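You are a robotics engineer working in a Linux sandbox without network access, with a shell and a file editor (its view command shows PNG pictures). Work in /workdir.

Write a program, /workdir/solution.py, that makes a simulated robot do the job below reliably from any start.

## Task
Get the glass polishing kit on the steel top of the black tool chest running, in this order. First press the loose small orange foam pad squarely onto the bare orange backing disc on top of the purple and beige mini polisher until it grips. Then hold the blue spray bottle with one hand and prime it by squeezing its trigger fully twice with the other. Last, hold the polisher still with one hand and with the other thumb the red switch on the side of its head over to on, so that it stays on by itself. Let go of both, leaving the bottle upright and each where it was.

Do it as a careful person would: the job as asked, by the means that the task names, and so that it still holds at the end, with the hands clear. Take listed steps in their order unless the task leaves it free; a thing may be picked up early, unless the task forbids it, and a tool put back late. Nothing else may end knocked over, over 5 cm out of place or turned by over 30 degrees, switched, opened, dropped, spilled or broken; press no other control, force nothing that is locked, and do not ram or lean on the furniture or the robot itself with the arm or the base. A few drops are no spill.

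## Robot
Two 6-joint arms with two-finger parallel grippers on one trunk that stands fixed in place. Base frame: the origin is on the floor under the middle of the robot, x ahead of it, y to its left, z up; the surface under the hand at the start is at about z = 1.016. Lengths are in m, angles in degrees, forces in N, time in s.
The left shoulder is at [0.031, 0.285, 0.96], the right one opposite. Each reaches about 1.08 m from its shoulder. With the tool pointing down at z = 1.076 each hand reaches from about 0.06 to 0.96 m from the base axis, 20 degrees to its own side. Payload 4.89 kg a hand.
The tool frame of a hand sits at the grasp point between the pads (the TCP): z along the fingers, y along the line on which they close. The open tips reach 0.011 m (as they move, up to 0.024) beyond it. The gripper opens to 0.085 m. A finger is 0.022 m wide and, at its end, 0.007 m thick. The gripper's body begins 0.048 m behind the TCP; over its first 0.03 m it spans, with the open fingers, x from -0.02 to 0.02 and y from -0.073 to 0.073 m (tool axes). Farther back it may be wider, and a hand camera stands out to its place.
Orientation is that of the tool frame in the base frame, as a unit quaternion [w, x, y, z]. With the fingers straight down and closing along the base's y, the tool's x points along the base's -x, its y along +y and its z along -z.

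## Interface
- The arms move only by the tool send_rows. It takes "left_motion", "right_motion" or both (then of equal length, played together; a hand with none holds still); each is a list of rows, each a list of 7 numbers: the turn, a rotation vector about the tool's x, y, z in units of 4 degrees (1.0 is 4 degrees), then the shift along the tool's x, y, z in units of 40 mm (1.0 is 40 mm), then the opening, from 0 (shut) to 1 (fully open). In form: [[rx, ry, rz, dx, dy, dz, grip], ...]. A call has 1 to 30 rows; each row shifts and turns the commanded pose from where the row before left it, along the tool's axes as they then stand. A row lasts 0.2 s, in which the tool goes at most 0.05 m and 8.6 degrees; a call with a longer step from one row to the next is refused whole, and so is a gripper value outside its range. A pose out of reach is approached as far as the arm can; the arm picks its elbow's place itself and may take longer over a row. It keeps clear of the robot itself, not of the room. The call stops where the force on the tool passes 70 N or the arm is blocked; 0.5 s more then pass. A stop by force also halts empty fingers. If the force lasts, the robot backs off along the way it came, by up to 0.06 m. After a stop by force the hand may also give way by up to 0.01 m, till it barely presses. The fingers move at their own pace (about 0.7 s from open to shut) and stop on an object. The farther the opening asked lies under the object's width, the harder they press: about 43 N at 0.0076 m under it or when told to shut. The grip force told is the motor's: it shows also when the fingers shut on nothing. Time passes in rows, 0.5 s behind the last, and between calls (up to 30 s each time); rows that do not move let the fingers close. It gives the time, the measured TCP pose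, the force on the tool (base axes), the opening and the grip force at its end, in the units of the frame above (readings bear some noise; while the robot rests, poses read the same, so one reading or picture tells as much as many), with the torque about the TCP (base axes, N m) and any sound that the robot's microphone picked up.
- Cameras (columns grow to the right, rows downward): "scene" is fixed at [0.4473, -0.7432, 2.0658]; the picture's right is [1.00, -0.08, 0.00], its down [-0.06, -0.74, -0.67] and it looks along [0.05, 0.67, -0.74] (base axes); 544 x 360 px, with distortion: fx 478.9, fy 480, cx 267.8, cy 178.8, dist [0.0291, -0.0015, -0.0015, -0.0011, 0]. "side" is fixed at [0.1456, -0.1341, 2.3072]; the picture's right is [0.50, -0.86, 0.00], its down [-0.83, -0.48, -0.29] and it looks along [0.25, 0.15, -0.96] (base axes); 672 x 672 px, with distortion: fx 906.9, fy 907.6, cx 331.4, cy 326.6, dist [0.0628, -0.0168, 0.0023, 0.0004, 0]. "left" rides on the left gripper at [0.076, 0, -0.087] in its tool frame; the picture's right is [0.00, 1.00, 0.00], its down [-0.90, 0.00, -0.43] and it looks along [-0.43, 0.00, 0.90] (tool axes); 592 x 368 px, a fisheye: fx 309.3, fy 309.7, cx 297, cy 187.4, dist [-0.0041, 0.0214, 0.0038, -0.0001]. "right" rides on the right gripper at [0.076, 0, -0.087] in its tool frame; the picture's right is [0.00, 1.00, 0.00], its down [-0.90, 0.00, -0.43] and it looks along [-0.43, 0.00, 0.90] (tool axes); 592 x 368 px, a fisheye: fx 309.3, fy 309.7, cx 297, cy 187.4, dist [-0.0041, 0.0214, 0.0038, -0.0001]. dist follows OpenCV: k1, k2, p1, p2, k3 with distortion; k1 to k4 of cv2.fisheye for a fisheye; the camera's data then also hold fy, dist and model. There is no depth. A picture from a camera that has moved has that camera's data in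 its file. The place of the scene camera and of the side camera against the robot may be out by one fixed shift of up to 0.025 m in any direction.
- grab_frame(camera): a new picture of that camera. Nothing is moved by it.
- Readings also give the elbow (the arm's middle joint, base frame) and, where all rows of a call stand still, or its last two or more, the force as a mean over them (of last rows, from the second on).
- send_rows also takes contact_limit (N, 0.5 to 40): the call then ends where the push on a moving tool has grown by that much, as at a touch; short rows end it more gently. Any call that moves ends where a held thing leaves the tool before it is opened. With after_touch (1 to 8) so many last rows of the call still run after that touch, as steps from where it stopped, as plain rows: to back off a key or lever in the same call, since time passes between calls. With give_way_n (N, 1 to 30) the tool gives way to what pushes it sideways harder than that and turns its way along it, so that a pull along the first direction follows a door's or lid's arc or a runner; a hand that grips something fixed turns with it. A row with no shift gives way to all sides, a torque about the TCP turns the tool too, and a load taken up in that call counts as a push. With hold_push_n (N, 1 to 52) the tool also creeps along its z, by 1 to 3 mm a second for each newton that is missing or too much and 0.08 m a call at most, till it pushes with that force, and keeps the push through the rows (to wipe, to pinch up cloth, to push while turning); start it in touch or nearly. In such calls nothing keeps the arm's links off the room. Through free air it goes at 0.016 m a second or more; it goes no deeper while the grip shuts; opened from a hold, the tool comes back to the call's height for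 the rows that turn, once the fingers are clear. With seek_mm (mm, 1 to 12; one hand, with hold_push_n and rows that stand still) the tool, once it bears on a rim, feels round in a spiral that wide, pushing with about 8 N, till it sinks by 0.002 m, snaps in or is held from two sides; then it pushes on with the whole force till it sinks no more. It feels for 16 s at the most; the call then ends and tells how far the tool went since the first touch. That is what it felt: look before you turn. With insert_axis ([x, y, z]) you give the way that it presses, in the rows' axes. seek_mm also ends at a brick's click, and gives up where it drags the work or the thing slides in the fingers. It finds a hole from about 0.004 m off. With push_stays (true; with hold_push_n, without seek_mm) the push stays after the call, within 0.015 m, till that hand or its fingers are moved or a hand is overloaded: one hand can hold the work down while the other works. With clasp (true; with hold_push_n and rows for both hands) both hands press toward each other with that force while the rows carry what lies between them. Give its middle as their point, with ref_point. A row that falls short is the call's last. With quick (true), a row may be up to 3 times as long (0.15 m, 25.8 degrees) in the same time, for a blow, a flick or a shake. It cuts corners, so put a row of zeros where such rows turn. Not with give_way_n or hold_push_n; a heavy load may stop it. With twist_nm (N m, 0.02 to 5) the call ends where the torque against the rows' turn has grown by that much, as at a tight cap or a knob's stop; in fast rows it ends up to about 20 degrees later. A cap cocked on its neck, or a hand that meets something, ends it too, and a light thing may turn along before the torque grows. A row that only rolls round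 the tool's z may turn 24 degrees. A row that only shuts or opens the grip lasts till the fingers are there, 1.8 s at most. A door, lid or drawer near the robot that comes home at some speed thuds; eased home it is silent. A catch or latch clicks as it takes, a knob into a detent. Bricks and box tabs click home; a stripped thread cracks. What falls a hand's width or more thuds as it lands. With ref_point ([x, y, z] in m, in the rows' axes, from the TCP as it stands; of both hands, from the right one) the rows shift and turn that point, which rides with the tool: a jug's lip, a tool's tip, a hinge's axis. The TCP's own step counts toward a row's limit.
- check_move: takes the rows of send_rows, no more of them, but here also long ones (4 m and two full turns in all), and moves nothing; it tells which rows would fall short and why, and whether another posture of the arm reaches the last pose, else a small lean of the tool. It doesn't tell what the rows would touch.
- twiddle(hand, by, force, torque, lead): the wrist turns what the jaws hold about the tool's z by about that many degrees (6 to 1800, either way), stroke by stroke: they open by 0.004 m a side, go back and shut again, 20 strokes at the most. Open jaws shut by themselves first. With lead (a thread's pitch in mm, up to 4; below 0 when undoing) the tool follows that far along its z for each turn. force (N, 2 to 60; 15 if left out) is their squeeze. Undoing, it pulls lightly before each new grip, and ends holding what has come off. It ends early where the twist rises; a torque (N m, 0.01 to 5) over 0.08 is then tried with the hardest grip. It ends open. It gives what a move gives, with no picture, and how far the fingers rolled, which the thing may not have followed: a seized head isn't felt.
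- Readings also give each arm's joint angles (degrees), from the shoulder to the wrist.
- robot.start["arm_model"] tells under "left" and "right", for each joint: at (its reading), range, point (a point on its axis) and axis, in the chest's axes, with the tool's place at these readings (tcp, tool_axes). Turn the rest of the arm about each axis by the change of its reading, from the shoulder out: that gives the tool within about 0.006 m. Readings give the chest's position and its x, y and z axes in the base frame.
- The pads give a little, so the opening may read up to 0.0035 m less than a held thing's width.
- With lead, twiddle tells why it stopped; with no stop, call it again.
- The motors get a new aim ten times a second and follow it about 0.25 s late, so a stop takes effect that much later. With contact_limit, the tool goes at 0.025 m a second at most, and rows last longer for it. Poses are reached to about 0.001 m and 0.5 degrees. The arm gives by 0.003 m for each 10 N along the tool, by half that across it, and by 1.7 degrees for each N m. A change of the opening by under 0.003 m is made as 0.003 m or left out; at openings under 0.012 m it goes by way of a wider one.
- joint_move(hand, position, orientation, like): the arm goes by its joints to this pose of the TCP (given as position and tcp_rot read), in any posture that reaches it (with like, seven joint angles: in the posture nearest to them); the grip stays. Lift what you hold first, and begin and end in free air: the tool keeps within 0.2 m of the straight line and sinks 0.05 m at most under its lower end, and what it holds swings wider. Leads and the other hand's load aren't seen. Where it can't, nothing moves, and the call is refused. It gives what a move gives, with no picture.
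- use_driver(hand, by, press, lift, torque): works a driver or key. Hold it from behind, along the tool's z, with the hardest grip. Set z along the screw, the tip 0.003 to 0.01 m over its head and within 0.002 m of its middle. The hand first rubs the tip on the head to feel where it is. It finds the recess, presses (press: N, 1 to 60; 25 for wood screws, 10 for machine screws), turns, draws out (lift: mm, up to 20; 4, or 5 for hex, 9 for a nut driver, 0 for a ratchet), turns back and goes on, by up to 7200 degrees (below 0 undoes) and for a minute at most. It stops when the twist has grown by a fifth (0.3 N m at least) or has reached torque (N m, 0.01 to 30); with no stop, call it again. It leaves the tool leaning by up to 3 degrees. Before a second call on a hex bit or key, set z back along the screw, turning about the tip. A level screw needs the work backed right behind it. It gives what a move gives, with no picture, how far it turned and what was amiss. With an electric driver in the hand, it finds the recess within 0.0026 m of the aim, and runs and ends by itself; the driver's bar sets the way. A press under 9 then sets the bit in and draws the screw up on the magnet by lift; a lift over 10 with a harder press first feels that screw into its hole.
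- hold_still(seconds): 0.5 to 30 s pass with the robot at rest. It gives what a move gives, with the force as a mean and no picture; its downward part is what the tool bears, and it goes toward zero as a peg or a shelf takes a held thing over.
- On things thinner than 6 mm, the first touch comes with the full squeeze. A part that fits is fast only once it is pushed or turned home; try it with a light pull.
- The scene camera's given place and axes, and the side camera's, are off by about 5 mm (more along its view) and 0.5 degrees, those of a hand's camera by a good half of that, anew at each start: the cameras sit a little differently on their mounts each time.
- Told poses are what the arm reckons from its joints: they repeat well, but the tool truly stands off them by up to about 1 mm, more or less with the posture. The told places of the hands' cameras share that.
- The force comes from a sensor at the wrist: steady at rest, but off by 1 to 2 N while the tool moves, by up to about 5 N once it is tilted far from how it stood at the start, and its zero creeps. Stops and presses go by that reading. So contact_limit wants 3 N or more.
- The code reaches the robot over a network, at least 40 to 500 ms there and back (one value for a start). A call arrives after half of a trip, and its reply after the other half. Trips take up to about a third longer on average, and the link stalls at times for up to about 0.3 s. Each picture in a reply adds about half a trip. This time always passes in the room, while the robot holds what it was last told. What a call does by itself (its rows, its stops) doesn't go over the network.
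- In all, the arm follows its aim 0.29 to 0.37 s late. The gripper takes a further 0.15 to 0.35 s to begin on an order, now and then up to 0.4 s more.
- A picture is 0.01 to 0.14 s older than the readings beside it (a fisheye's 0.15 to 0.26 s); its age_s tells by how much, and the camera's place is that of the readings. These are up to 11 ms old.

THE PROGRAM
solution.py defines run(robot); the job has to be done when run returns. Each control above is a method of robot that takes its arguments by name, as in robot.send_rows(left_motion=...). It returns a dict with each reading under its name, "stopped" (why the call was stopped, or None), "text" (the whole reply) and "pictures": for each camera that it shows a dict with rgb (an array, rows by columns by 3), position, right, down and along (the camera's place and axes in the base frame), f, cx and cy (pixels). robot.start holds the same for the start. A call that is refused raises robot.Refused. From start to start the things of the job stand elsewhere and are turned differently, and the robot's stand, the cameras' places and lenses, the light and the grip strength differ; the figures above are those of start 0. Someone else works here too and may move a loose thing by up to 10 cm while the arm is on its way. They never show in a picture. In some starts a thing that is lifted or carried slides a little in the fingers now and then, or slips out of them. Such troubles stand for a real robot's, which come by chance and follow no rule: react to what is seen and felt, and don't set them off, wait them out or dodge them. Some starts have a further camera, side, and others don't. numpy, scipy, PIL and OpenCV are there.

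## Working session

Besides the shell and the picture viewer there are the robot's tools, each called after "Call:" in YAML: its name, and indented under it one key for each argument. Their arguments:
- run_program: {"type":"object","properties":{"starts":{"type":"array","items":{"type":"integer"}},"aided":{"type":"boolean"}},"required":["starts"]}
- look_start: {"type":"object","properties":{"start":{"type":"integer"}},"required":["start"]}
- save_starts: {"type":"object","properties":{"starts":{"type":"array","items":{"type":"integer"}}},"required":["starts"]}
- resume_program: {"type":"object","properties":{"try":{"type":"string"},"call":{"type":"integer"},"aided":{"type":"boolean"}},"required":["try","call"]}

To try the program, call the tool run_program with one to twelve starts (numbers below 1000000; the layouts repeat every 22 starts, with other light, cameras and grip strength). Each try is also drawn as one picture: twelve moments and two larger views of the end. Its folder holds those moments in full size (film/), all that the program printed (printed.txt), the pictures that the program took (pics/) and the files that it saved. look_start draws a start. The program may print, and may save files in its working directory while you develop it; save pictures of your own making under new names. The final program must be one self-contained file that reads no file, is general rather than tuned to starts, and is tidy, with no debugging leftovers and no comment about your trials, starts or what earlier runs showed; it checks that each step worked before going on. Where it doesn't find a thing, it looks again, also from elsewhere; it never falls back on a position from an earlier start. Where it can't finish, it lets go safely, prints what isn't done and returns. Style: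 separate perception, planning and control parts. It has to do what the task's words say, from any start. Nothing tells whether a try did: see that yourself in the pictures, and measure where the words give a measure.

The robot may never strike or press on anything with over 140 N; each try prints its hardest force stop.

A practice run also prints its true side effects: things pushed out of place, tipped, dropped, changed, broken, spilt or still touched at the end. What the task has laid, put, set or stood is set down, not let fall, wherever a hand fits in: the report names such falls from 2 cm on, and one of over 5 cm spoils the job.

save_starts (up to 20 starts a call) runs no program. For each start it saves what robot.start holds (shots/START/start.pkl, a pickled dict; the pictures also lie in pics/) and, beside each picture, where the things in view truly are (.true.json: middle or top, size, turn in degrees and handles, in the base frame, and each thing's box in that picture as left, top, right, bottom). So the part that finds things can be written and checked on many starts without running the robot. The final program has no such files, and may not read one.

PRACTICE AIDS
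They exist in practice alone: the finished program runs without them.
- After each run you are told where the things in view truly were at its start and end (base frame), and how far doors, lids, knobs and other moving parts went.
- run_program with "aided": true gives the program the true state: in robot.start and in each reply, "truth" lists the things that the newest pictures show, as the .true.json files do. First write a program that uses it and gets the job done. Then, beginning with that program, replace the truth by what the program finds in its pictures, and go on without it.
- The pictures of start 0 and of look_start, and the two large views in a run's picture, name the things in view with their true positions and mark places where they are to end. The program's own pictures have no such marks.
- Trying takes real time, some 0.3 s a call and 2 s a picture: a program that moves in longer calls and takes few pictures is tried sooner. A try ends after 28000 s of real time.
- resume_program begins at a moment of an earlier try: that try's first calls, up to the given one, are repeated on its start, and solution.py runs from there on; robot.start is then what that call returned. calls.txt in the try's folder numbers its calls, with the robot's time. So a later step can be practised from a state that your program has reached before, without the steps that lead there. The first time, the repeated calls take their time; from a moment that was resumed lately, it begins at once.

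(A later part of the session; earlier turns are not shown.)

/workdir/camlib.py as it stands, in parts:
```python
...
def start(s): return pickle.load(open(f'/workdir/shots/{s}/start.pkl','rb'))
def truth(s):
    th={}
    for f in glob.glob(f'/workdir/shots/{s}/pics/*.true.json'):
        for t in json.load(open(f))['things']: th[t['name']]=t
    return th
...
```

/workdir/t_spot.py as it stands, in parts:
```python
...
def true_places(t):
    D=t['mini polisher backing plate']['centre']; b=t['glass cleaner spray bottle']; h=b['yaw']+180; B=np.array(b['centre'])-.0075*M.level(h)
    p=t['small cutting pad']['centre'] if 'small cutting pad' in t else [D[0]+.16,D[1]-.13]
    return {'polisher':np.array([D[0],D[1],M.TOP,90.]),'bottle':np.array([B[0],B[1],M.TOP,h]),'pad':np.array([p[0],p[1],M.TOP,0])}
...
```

View /workdir/runs/007_start8/film.png

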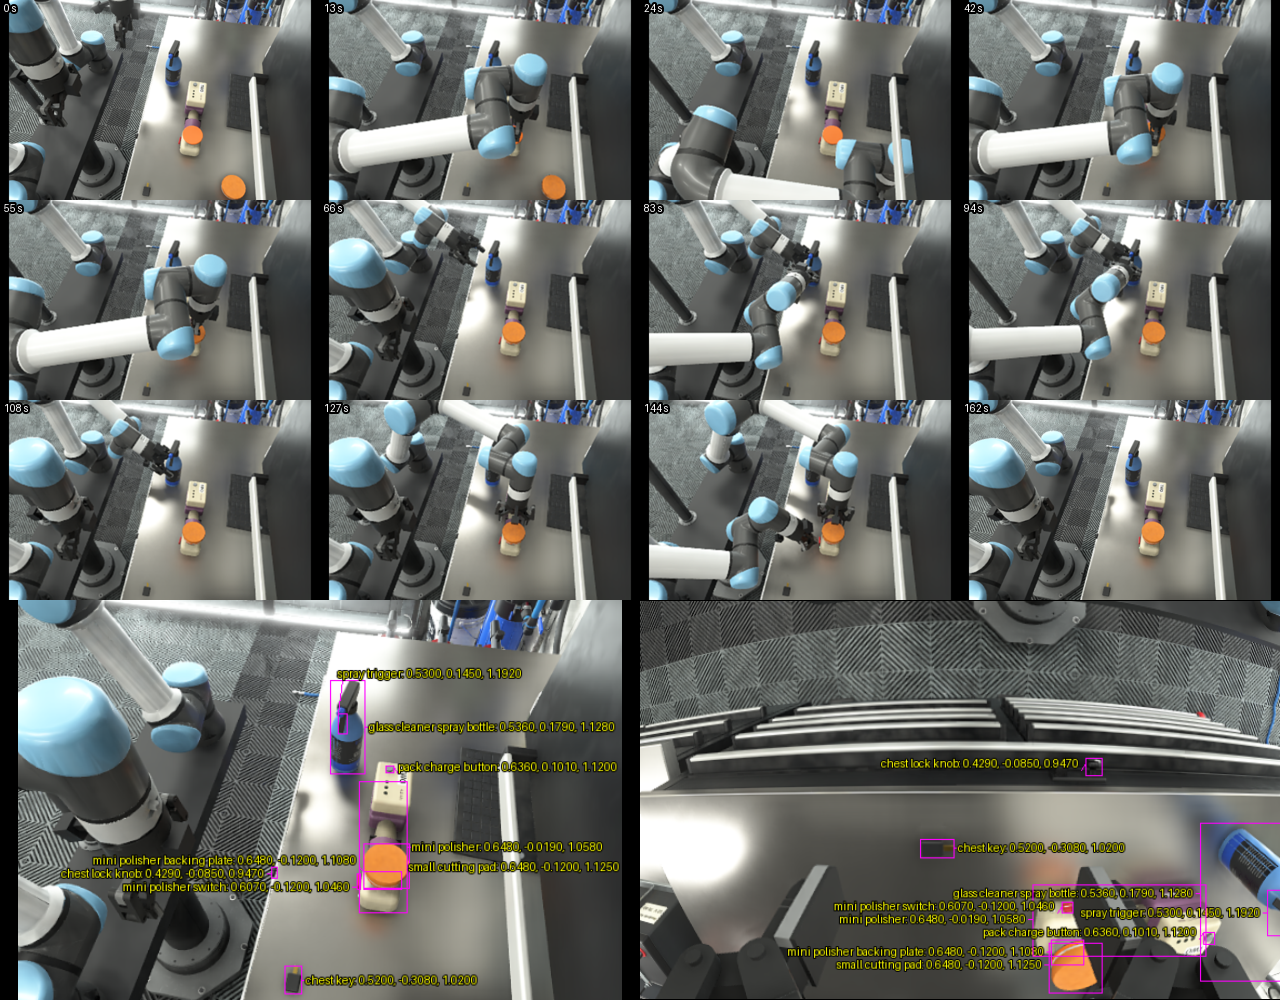

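```bash
cd /workdir; ls runs/007_start8 runs/007_start8/pics | head -80; head -82 runs/007_start8/printed.txt | cut -c1-230
```

```text
runs/007_start8:
calls.txt
film
film.png
pics
printed.txt
solution.py

runs/007_start8/pics:
000_left.json
000_left.png
000_right.json
000_right.png
000_scene.json
000_scene.png
000_side.json
000_side.png
002_left.json
002_left.png
006_right.json
006_right.png
009_right.json
009_right.png
011_right.json
011_right.png
013_right.json
013_right.png
021_right.json
021_right.png
030_right.json
030_right.png
038_right.json
038_right.png
042_left.json
042_left.png
045_left.json
045_left.png
052_right.json
052_right.png
075_left.json
075_left.png
078_left.json
078_left.png
084_right.json
084_right.png
096_right.json
096_right.png
100_right.json
100_right.png
   LOCATE polisher [  0.6471  -0.12     1.016  100.    ]
   LOCATE bottle [  0.5367   0.1882   1.016  252.    ]
   LOCATE pad [ 0.8126 -0.2526  1.016   0.    ]
#1 t3.4 survey>close_in>reach>go left n6  p[0.4821 0.2136 1.2961] f[ 0.2 -1.2  0.3] w0.0853 g0.0  
   SEE #2 left bottle/2 seen[  0.5389   0.1866   1.0217 259.2747] shown[0.8  0.72] -> [  0.5414   0.1854   1.0161 259.3078] sd[3.6 3.2 0.7 1. ] cam[ 0.  -1.8  4.1]
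#3 t6.0 survey>reach>go left n6  p[0.36   0.3296 1.3255] f[-0.3 -0.7 -0.2] w0.0853 g0.1  
#4 t9.5 survey>close_in>reach>go right n13  p[ 0.6469 -0.1199  1.1689] f[ 0.3  0.1 -0.2] w0.0853 g0.0  
   SEE #5 right polisher/3 seen[ 0.6499 -0.1193  1.0235 89.144 ] shown[0.76 0.   0.97] -> [ 0.6502 -0.1172  1.0161 89.1957] sd[3.  3.2 0.7 1. ] cam[ 0.1 -1.3  6.5]
#6 t13.5 survey>close_in>reach>go right n13  p[ 0.6507 -0.1174  1.1687] f[-0.2  0.1  0.3] w0.0853 g0.1  
   SEE #7 right polisher/3 seen[ 0.649  -0.12    1.0232 89.6561] shown[1.   0.96 0.9 ] -> [ 0.649  -0.1189  1.0162 89.4949] sd[0.8 0.8 0.7 0.6] cam[ 1.  -2.9  6. ]
Done: finding the kit
#8 t16.2 fit_pad>take_pad>close_in>reach>go right n7  p[ 0.8133 -0.2525  1.1132] f[-0.6 -0.7 -0.2] w0.0853 g0.0  
   SEE #9 right pad/1 seen[ 0.807  -0.2498  1.0262 -1.6513] shown[1.] -> [ 0.8083 -0.2488  1.0162 -1.6384] sd[1.2 1.1 0.7 5. ] cam[ 1.  -3.   7.1]
#10 t18.4 fit_pad>take_pad>close_in>reach>go right n4  p[ 0.8085 -0.2482  1.0669] f[0.3 0.  0.1] w0.0853 g0.1  
   SEE #11 right pad/1 seen[ 0.8073 -0.2501  1.0252 -2.4225] shown[1.] -> [ 0.8082 -0.249   1.0163 -2.043 ] sd[1.1 1.  0.7 3.5] cam[ 0.9 -3.   7.5]
#12 t20.4 fit_pad>take_pad>reach>go right n3  p[ 0.8086 -0.2491  1.0636] f[ 0.3 -0.6  0.4] w0.0853 g0.2  
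#13 t22.6 fit_pad>take_pad right n7 {'contact_limit': 4.0} p[ 0.8089 -0.2489  1.0386] f[0.4 0.  0.1] w0.0853 g0.1  
#14 t24.1 fit_pad>take_pad right n1  p[ 0.8087 -0.2488  1.0408] f[-0.2 -0.4  4.7] w0.0609 g6.6  
#15 t25.6 fit_pad>set_pad>bring_pad>carry>go right n3  p[ 0.8087 -0.2489  1.0499] f[ 0.  -0.2 -0.6] w0.0600 g5.2  
#16 t28.1 fit_pad>set_pad>bring_pad>carry>go right n8  p[ 0.7354 -0.1882  1.1531] f[ 0.1 -0.4 -0.9] w0.0600 g5.6  
   SEE #17 right polisher/3 seen[ 0.6485 -0.119   1.0219 89.9592] shown[1. 0. 0.] -> [ 0.6489 -0.1189  1.0158 89.4851] sd[0.7 0.8 0.6 0.6] cam[ 1.1 -3.   7.2]
#18 t36.2 fit_pad>set_pad>bring_pad>carry>go right n30  p[ 0.5917 -0.1521  1.184 ] f[ 0.5 -0.8  0.5] w0.0600 g5.5  
#19 t38.0 fit_pad>set_pad>bring_pad>carry>go right n5  p[ 0.6501 -0.1197  1.1531] f[ 0.  -0.2 -0.3] w0.0600 g4.7  
#20 t40.9 fit_pad>set_pad right n17 {'contact_limit': 3.0} p[ 0.65   -0.1195  1.1419] f[-0.2 -0.1  0.8] w0.0600 g5.7 stopped in row 10 (right hand): the force on the tool changed by as much as was asked; the commanded pose now lie
#21 t42.4 fit_pad>set_pad right n1  p[ 0.65   -0.1195  1.1419] f[ 0.1 -0.5  0.2] w0.0853 g0.1  
#22 t43.9 fit_pad>set_pad right n3  p[ 0.6501 -0.1195  1.1658] f[ 0.  -0.3 -1.1] w0.0853 g0.1  
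#23 t45.3 fit_pad>set_pad>reach>go right n3  p[ 0.6491 -0.1187  1.168 ] f[ 0.2 -1.  -0.2] w0.0853 g0.0  
   SEE #24 right pad/1 seen[ 0.6481 -0.1199  1.124  89.2684] shown[1.] -> [ 0.6491 -0.1189  1.115  89.2471] sd[1.2 1.  0.7 4.9] cam[ 1.  -3.1  7.5]
#25 t47.2 fit_pad>press_pad right n3  p[ 0.649  -0.1187  1.17  ] f[ 0.3 -0.1  0.3] w0.0853 g0.0  
#26 t49.1 fit_pad>press_pad right n1  p[ 0.6493 -0.1187  1.1698] f[-0.1  0.5  0.1] w0.0000 g16.4  
#27 t53.7 fit_pad>press_pad right n23 {'contact_limit': 22.0} p[ 0.6489 -0.1187  1.1603] f[0.2 0.2 1. ] w0.0000 g20.0 stopped in row 19 (right hand): the force on the tool changed by as much as was asked; the commanded pose now li
#28 t55.2 fit_pad>press_pad right n3  p[ 0.6495 -0.1197  1.1694] f[-0.2  0.7  0. ] w0.0000 g16.4  
#29 t57.3 fit_pad>press_pad right n1  p[ 0.6491 -0.1196  1.1695] f[ 0.6 -0.1 -0.5] w0.0853 g0.1  
   SEE #30 right pad/1 seen[ 0.6477 -0.12    1.1229 88.0255] shown[1.] -> [ 0.6486 -0.1189  1.115  88.6468] sd[1.  0.9 0.6 3.5] cam[ 1.  -3.1  7.5]
Done: fitting the pad
#31 t60.6 prime_bottle>reach>go right n10  p[ 0.3604 -0.2796  1.3051] f[ 0.4 -0.1 -0.1] w0.0853 g0.1  
#32 t62.7 prime_bottle>hold>close_in>reach>go left n6  p[0.4863 0.21   1.295 ] f[-0.5 -0.3  0.2] w0.0853 g0.1  
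   SEE #33 left bottle/2 seen[  0.5381   0.1871   1.0231 257.9498] shown[0.8  0.75] -> [  0.5412   0.1856   1.0162 258.6586] sd[3.5 3.1 0.7 0.7] cam[ 0.  -2.2  5.3]
#34 t65.7 prime_bottle>hold>close_in>reach>go left n8  p[0.4692 0.1999 1.1474] f[ 0.1 -2.   1.3] w0.0853 g0.0  
   SEE #35 left bottle/2 seen[  0.5365   0.1875   1.021  244.6401] shown[0.59 0.  ] -> [  0.5385   0.1868   1.0162 258.6232] sd[1.7 2.7 0.7 0.7] cam[-0.  -4.3  3.7]
#36 t67.6 prime_bottle>hold>reach>go left n3  p[0.4714 0.2    1.1453] f[ 0.7 -2.4  1.3] w0.0853 g0.1  
#37 t72.1 prime_bottle>hold left n18 {'contact_limit': 5.0} p[0.5346 0.1868 1.1074] f[ 0.3 -2.2  0.3] w0.0853 g0.0  
#38 t73.6 prime_bottle>hold left n1  p[0.5345 0.1868 1.1075] f[-0.1 -2.4  1.1] w0.0699 g26.8  
#39 t77.3 prime_bottle>aim_at>reach>go right n14  p[0.512  0.0514 1.2452] f[ 1.6 -3.3 -1.6] w0.0853 g0.0  
   SEE #40 right bottle/2 seen[  0.5369   0.1816   1.0197 259.8909] shown[0.94 1.  ] -> [  0.5374   0.1876   1.0162 259.7213] sd[1.  1.6 0.6 0.7] cam[ 0.9 -3.1  7.4]
#41 t79.5 prime_bottle>reach>go right n4  p[0.5189 0.0831 1.1825] f[ 2.7 -3.  -2.3] w0.0853 g0.1  
#42 t81.7 prime_bottle right n1  p[0.5189 0.0831 1.1826] f[ 2.6 -3.  -2.4] w0.0000 g23.4  
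#43 t83.2 prime_bottle right n3  p[0.5217 0.0978 1.1827] f[ 2.5 -2.8 -2.5] w0.0000 g24.0  
#44 t86.3 prime_bottle>squeeze_trigger right n11 {'contact_limit': 26.0} p[0.5278 0.1282 1.1819] f[  0.2 -13.8  -1.6] w0.0000 g20.1  ['click']
#45 t87.8 prime_bottle>squeeze_trigger right n3 {'contact_limit': 26.0} p[0.5284 0.1298 1.1822] f[ -0.8 -16.4  -1.9] w0.0000 g19.7  
#46 t89.2 prime_bottle>squeeze_trigger right n3 {'contact_limit': 26.0} p[0.5285 0.1317 1.183 ] f[ -1.1 -19.   -1.7] w0.0000 g19.6  
#47 t91.3 prime_bottle>squeeze_trigger right n6  p[0.521  0.0985 1.182 ] f[ 2.5 -2.2 -2.4] w0.0000 g23.2  
#48 t94.4 prime_bottle>squeeze_trigger right n11 {'contact_limit': 26.0} p[0.5283 0.1292 1.1812] f[ -0.6 -13.4  -2.6] w0.0000 g20.2  ['click']
#49 t95.8 prime_bottle>squeeze_trigger right n3 {'contact_limit': 26.0} p[0.5284 0.1305 1.1817] f[ -0.6 -16.8  -2.7] w0.0000 g19.6  
#50 t97.3 prime_bottle>squeeze_trigger right n3 {'contact_limit': 26.0} p[0.5288 0.1321 1.1822] f[ -1.7 -19.3  -2.5] w0.0000 g19.8  
#51 t99.4 prime_bottle>squeeze_trigger right n6  p[0.5219 0.0987 1.1815] f[ 2.5 -2.8 -2.2] w0.0000 g23.9  
#52 t100.8 prime_bottle>squeeze_trigger right n3  p[0.5211 0.0978 1.1847] f[ 2.5 -3.4 -2.2] w0.0000 g23.2  
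#53 t102.3 prime_bottle right n3  p[0.5154 0.0682 1.1842] f[ 2.3 -2.6 -2.2] w0.0000 g23.5  
#54 t104.4 prime_bottle right n1  p[0.5154 0.0683 1.1842] f[ 2.4 -2.6 -2.4] w0.0847 g0.0  
#55 t108.3 prime_bottle>reach>go right n15  p[ 0.3587 -0.2798  1.3063] f[ 0.   0.2 -0.6] w0.0847 g0.1  
#56 t110.0 prime_bottle>release left n1  p[0.5344 0.1868 1.107 ] f[ 0.7 -2.2  0.6] w0.0853 g0.0  
#57 t112.3 prime_bottle>release left n7  p[0.467  0.2007 1.1471] f[ 0.9 -2.  -0.3] w0.0853 g0.0  
   SEE #58 left bottle/2 seen[  0.5359   0.1876   1.0212 263.2106] shown[0.58 0.  ] -> [  0.5374   0.1875   1.0163 259.7432] sd[0.9 1.4 0.5 0.7] cam[ 0.1 -4.5  3.1]
Done: priming the bottle
#59 t119.4 switch_on>hold>close_in>reach>go left n26  p[ 0.649  -0.0157  1.1678] f[-0.1  0.5  0.3] w0.0853 g0.1  
   SEE #60 left polisher/3 seen[ 0.6503 -0.1164  1.0177 90.3153] shown[0.98 1.   0.  ] -> [ 0.6492 -0.1193  1.0156 89.8034] sd[0.6 0.6 0.6 0.5] cam[ 0.9 -4.4  2.8]
#61 t121.5 switch_on>hold>reach>go left n3  p[ 0.6497 -0.0168  1.1632] f[-0.5 -0.4  0.5] w0.0853 g0.0  
#62 t127.2 switch_on>hold left n24 {'contact_limit': 5.0} p[ 0.6491 -0.0353  1.0617] f[-0.7  0.   0.1] w0.0853 g0.0  
#63 t128.9 switch_on>hold left n1  p[ 0.6495 -0.0345  1.062 ] f[-0.6  3.2 -0.4] w0.0621 g29.0  
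#64 t132.7 switch_on>aim_at>reach>go right n10  p[ 0.5584 -0.1348  1.0935] f[ 0.2  0.5 -2. ] w0.0847 g0.0  
   SEE #65 right polisher/1 seen[ 0.6404 -0.1235  1.0236 87.0791] shown[1.] -> [ 0.6485 -0.1192  1.0157 89.3357] sd[1.4 1.3 0.6 1.5] cam[ 0.6 -3.1  7.7]
#66 t136.1 switch_on>thumb_switch right n1  p[ 0.5581 -0.1346  1.0932] f[ 0.6  0.4 -1.1] w0.0000 g23.9  
#67 t137.5 switch_on>thumb_switch>reach>go right n3  p[ 0.5694 -0.1284  1.0605] f[0.  0.2 0.1] w0.0000 g24.0  
#68 t140.0 switch_on>thumb_switch right n8 {'contact_limit': 10.0} p[ 0.5789 -0.128   1.0604] f[-0.6  0.4 -1.4] w0.0000 g23.9  
#69 t141.5 switch_on>thumb_switch right n3 {'contact_limit': 10.0} p[ 0.5803 -0.1278  1.0605] f[ 0.3  0.4 -1.7] w0.0000 g23.7  
#70 t143.0 switch_on>thumb_switch right n3 {'contact_limit': 10.0} p[ 0.5814 -0.1277  1.061 ] f[-1.8 -0.3 -1.6] w0.0000 g23.4  
#71 t144.4 switch_on>thumb_switch right n3 {'contact_limit': 10.0} p[ 0.5831 -0.1284  1.0609] f[-2.4  0.1 -0.7] w0.0000 g23.8  ['click']
#72 t146.1 switch_on>thumb_switch right n4  p[ 0.5671 -0.1279  1.0606] f[ 0.2  0.5 -0.7] w0.0000 g23.9  
#73 t147.6 switch_on>reach>go right n3  p[ 0.5575 -0.1347  1.093 ] f[-0.1  1.1 -2.1] w0.0000 g23.6  
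#74 t149.7 switch_on right n1  p[ 0.5572 -0.1346  1.093 ] f[ 0.3  0.6 -1.2] w0.0853 g0.1  
   SEE #75 right polisher/1 seen[  0.638   -0.1143   1.0242 101.4864] shown[1.] -> [ 0.6475 -0.1185  1.016  91.3679] sd[1.3 1.2 0.6 1.4] cam[ 0.6 -3.2  7.9]
   LAMP True [ 0.6424 -0.1204  1.0226 91.3679]
```

```bash
cd /workdir; python3 - <<'EOF'
import camlib as C, main as M, numpy as np
from t_spot import true_places
np.set_printoptions(precision=3,suppress=True,linewidth=200)
d=C.start(1); print(d['arm_model']['right']['range'], d['arm_model']['left']['range'])
for s in range(22):
    T=true_places(C.truth(s)); print(s,T['polisher'][:2],T['bottle'][[0,1,3]],(T['bottle']-T['polisher'])[:2], C.start(s)['left_position'], C.start(s)['right_position'], 'side' in C.start(s)['pictures'])
EOF
for s in 13 1; do python3 t_plan.py $s | cut -c1-150; done
```

```text
[[-170.0, 170.0], [-95.0, 112.0], [0.0, 0.0], [2.0, 164.0], [-66.0, 273.0], [-170.0, 170.0], [-175.0, 175.0]] [[-170.0, 170.0], [-95.0, 112.0], [0.0, 0.0], [2.0, 164.0], [-66.0, 273.0], [-170.0, 170.0], [-175.0, 175.0]]
0 [ 0.6  -0.07] [  0.474   0.255 215.   ] [-0.126  0.325] [0.4284, 0.2036, 1.2559] [0.4188, -0.2218, 1.2557] True
1 [ 0.7  -0.07] [  0.735   0.368 272.   ] [0.035 0.438] [0.4284, 0.2044, 1.2554] [0.3519, -0.1649, 1.3088] True
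2 [ 0.65 -0.02] [  0.55    0.287 285.   ] [-0.1    0.307] [0.3525, 0.1624, 1.3352] [0.4344, -0.1905, 1.2554] True
3 [ 0.65 -0.12] [  0.51    0.162 230.   ] [-0.14   0.282] [0.3824, 0.0648, 1.3206] [0.4058, -0.2453, 1.2828] True
4 [ 0.6  -0.07] [  0.43    0.172 287.   ] [-0.17   0.242] [0.4364, 0.1845, 1.2562] [0.3553, -0.1562, 1.3105] True
5 [ 0.6  -0.07] [  0.474   0.207 227.   ] [-0.126  0.277] [0.3743, 0.1039, 1.2898] [0.3524, -0.163, 1.3405] True
6 [ 0.7  -0.02] [  0.596   0.219 245.   ] [-0.104  0.239] [0.358, 0.1493, 1.3152] [0.3511, -0.1651, 1.3075] True
7 [ 0.65 -0.12] [  0.589   0.271 269.   ] [-0.061  0.391] [0.374, 0.104, 1.2562] [0.3386, -0.1911, 1.3189] True
8 [ 0.65 -0.12] [  0.538   0.186 260.   ] [-0.112  0.306] [0.3726, 0.109, 1.3191] [0.3161, -0.2248, 1.3566] True
9 [ 0.65 -0.07] [  0.611   0.362 269.   ] [-0.039  0.432] [0.3633, 0.1362, 1.3199] [0.4129, -0.233, 1.2557] True
10 [ 0.65 -0.12] [  0.517   0.222 237.   ] [-0.133  0.342] [0.3669, 0.1257, 1.2559] [0.353, -0.162, 1.2859] True
11 [ 0.6  -0.07] [  0.429   0.235 273.   ] [-0.171  0.305] [0.3626, 0.1386, 1.3221] [0.3342, -0.1967, 1.3115] True
12 [ 0.65 -0.12] [  0.62    0.315 256.   ] [-0.03   0.435] [0.3773, 0.0875, 1.2553] [0.4848, -0.2816, 1.2559] True
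13 [ 0.7  -0.07] [  0.599   0.135 282.   ] [-0.101  0.205] [0.434, 0.1911, 1.2563] [0.3999, -0.2548, 1.2883] True
14 [ 0.7  -0.07] [  0.607   0.137 280.   ] [-0.093  0.207] [0.3738, 0.1042, 1.256] [0.3328, -0.2001, 1.3038] True
15 [ 0.7  -0.12] [  0.586   0.228 252.   ] [-0.114  0.348] [0.3742, 0.1026, 1.3212] [0.4266, -0.2052, 1.2559] True
16 [ 0.6  -0.02] [  0.472   0.286 235.   ] [-0.128  0.306] [0.3597, 0.1453, 1.3326] [0.3689, -0.1206, 1.3264] True
17 [ 0.65 -0.07] [  0.589   0.276 258.   ] [-0.061  0.346] [0.3519, 0.164, 1.3218] [0.4209, -0.2187, 1.2556] True
18 [ 0.7  -0.07] [  0.65   0.29 279.  ] [-0.05  0.36] [0.3727, 0.1048, 1.3076] [0.3513, -0.1642, 1.3038] True
19 [ 0.65 -0.07] [  0.516   0.268 262.   ] [-0.134  0.338] [0.3711, 0.1128, 1.2559] [0.4353, -0.1885, 1.2566] True
20 [ 0.65 -0.07] [  0.519   0.194 228.   ] [-0.131  0.264] [0.4363, 0.1872, 1.2558] [0.4842, -0.2825, 1.2556] True
21 [ 0.6  -0.07] [  0.628   0.331 284.   ] [0.028 0.401] [0.3689, 0.1209, 1.2572] [0.3478, -0.171, 1.3251] True
13 FAIL switch_on Unfinished('the left hand has no clear way') sim 85 cpu 2 bottle [ -0.101   0.205   0.    282.   ]
     ('right', 'polisher', 0.085) az   0 dip 90 x(-1.00 0.00 -0.00) 
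     ('right', 'pad', 0.085) az   0 dip 78 x(-0.98 0.00 -0.21) top 11
     ('left', 'bottle', 0.085) az  12 dip 30 x(-0.49 -0.10 -0.87) bott 6 bott 17
     ('right', 'bottle', 0.0) az 102 dip 36 x(0.12 -0.57 -0.81) poli 16
     ('left', 'polisher', 0.085) az-128 dip 77 x(0.02 -0.98 0.17) poli 10 poli 9 bott 19
        ('left', 1, 5, 'bottle', 52, 52, 0.0, array([0.545, 0.161, 1.296]))
        ('left', 1, 10, 'bottle', 58, 58, 0.0, array([0.36 , 0.33 , 1.326]))
        ('right', 1, 14, 'polisher', 42, 42, 0.0, array([ 0.7  , -0.07 ,  1.168]))
        ('right', 1, 11, 'polisher', 43, 43, 0.0, array([ 0.7  , -0.07 ,  1.168]))
        ('right', 1, 8, 'polisher', 25, 43, 0.0, array([ 0.843, -0.2  ,  1.113]))
        ('right', 1, 3, 'pad', 18, 18, 0.0, array([ 0.853, -0.2  ,  1.067]))
        ('right', 1, 2, 'pad', 15, 15, 0.0, array([ 0.853, -0.2  ,  1.064]))
        ('right', 1, 2, 'top', -6, -6, 0.0, array([ 0.858, -0.2  ,  1.052]))
        ('right', 1, 6, 'top', 6, 6, 0.0, array([ 0.784, -0.139,  1.155]))
        ('right', 2, 7, 'polisher', 10, 10, 0.0, array([ 0.698, -0.07 ,  1.155]))
        ('right', 1, 3, 'polisher', 40, 40, 0.0, array([ 0.7  , -0.07 ,  1.168]))
        ('right', 1, 16, 'polisher', 23, 23, 0.0, array([ 0.36 , -0.28 ,  1.306]))
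        ('left', 1, 10, 'bottle', 57, 57, 0.0, array([0.545, 0.161, 1.296]))
        ('left', 1, 8, 'bottle', 31, 58, 0.0, array([0.528, 0.12 , 1.148]))
        ('left', 1, 2, 'bottle', 36, 36, 0.0, array([0.533, 0.121, 1.146]))
        ('right', 1, 15, 'bottle', 65, 65, 0.0, array([0.627, 0.005, 1.255]))
        ('right', 1, 4, 'polisher', 18, 18, 0.0, array([0.621, 0.032, 1.186]))
        ('right', 1, 15, 'polisher', 20, 20, 0.0, array([ 0.36 , -0.28 ,  1.306]))
        ('NOWAY', 'left', array([0.716, 0.034, 1.168]), 'az-128 dip 77 x(0.02 -0.98 0.17)')
1 FAIL prime_bottle AssertionError('ik') sim 68 cpu 1 bottle [  0.035   0.438   0.    272.   ]
     ('right', 'polisher', 0.085) az   0 dip 90 x(-1.00 0.00 -0.00) 
     ('right', 'pad', 0.085) az   0 dip 78 x(-0.98 0.00 -0.21) top 11
     ('left', 'bottle', 0.085) az   2 dip 30 x(-0.50 -0.02 -0.87) bott 6 bott 17
     ('right', 'bottle', 0.0) az  92 dip 25 x(0.01 -0.42 -0.91) poli 6
        ('left', 1, 12, 'bottle', 52, 52, 0.0, array([0.68 , 0.394, 1.296]))
        ('left', 1, 12, 'bottle', 58, 58, 0.0, array([0.36 , 0.33 , 1.326]))
        ('right', 1, 14, 'polisher', 42, 42, 0.0, array([ 0.7  , -0.07 ,  1.168]))
        ('right', 1, 12, 'polisher', 43, 43, 0.0, array([ 0.7  , -0.07 ,  1.168]))
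        ('right', 1, 8, 'polisher', 25, 43, 0.0, array([ 0.843, -0.2  ,  1.113]))
        ('right', 1, 3, 'pad', 18, 18, 0.0, array([ 0.853, -0.2  ,  1.067]))
        ('right', 1, 2, 'pad', 15, 15, 0.0, array([ 0.853, -0.2  ,  1.064]))
        ('right', 1, 2, 'top', -6, -6, 0.0, array([ 0.858, -0.2  ,  1.052]))
        ('right', 1, 6, 'top', 6, 6, 0.0, array([ 0.784, -0.139,  1.155]))
        ('right', 2, 7, 'polisher', 10, 10, 0.0, array([ 0.698, -0.07 ,  1.155]))
        ('right', 1, 3, 'polisher', 40, 40, 0.0, array([ 0.7  , -0.07 ,  1.168]))
        ('right', 1, 16, 'polisher', 23, 23, 0.0, array([ 0.36 , -0.28 ,  1.306]))
        ('left', 1, 12, 'bottle', 57, 57, 0.0, array([0.68 , 0.394, 1.296]))
        ('left', 1, 7, 'bottle', 33, 58, 0.0, array([0.662, 0.366, 1.148]))
        ('left', 1, 2, 'bottle', 36, 36, 0.0, array([0.666, 0.366, 1.146]))
        ('right', 1, 23, 'polisher', 63, 63, 0.0, array([0.74 , 0.227, 1.238]))
        ('right', 1, 4, 'polisher', 6, 6, 0.0, array([0.738, 0.262, 1.181]))
```

```bash
cd /workdir; grep -ho "\['[a-z ,]*'\]" runs/007_start*/printed.txt | sort | uniq -c; head -5 runs/007_start8/calls.txt | cut -c1-200; grep -h "snap" runs/007_start*/printed.txt | cut -c1-420; python3 - <<'EOF'
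import cv2, glob, numpy as np
rows=[]
for s in (0,3,8):
    fs=sorted(glob.glob(f'runs/007_start{s}/pics/*_right.png'))[-3:]
    rows.append(np.hstack([cv2.resize(cv2.imread(f)[60:290,170:430],None,fx=1.6,fy=1.6,interpolation=cv2.INTER_CUBIC) for f in fs]))
cv2.imwrite('v/a.jpg',np.vstack(rows))
EOF
```

```text
      9 ['click']
      3 ['snap']
1 3.4 s send_rows
2 3.7 s grab_frame
3 6.0 s send_rows
4 9.5 s send_rows
5 9.8 s grab_frame
#27 t50.2 fit_pad>press_pad right n23 {'contact_limit': 22.0} p[ 0.5984 -0.071   1.1601] f[0.2 0.  2.2] w0.0000 g23.5 stopped in row 18 (right hand): the force on the tool changed by as much as was asked; the commanded pose now lies on the row's line, as far along as the tool got ['snap']
#26 t46.4 fit_pad>press_pad right n23 {'contact_limit': 22.0} p[ 0.6483 -0.1183  1.1605] f[-0.6 -0.9  0.7] w0.0000 g29.1 stopped in row 18 (right hand): the force on the tool changed by as much as was asked; the commanded pose now lies on the row's line, as far along as the tool got ['snap']
#27 t53.7 fit_pad>press_pad right n23 {'contact_limit': 22.0} p[ 0.6489 -0.1187  1.1603] f[0.2 0.2 1. ] w0.0000 g20.0 stopped in row 19 (right hand): the force on the tool changed by as much as was asked; the commanded pose now lies on the row's line, as far along as the tool got ['snap']
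```

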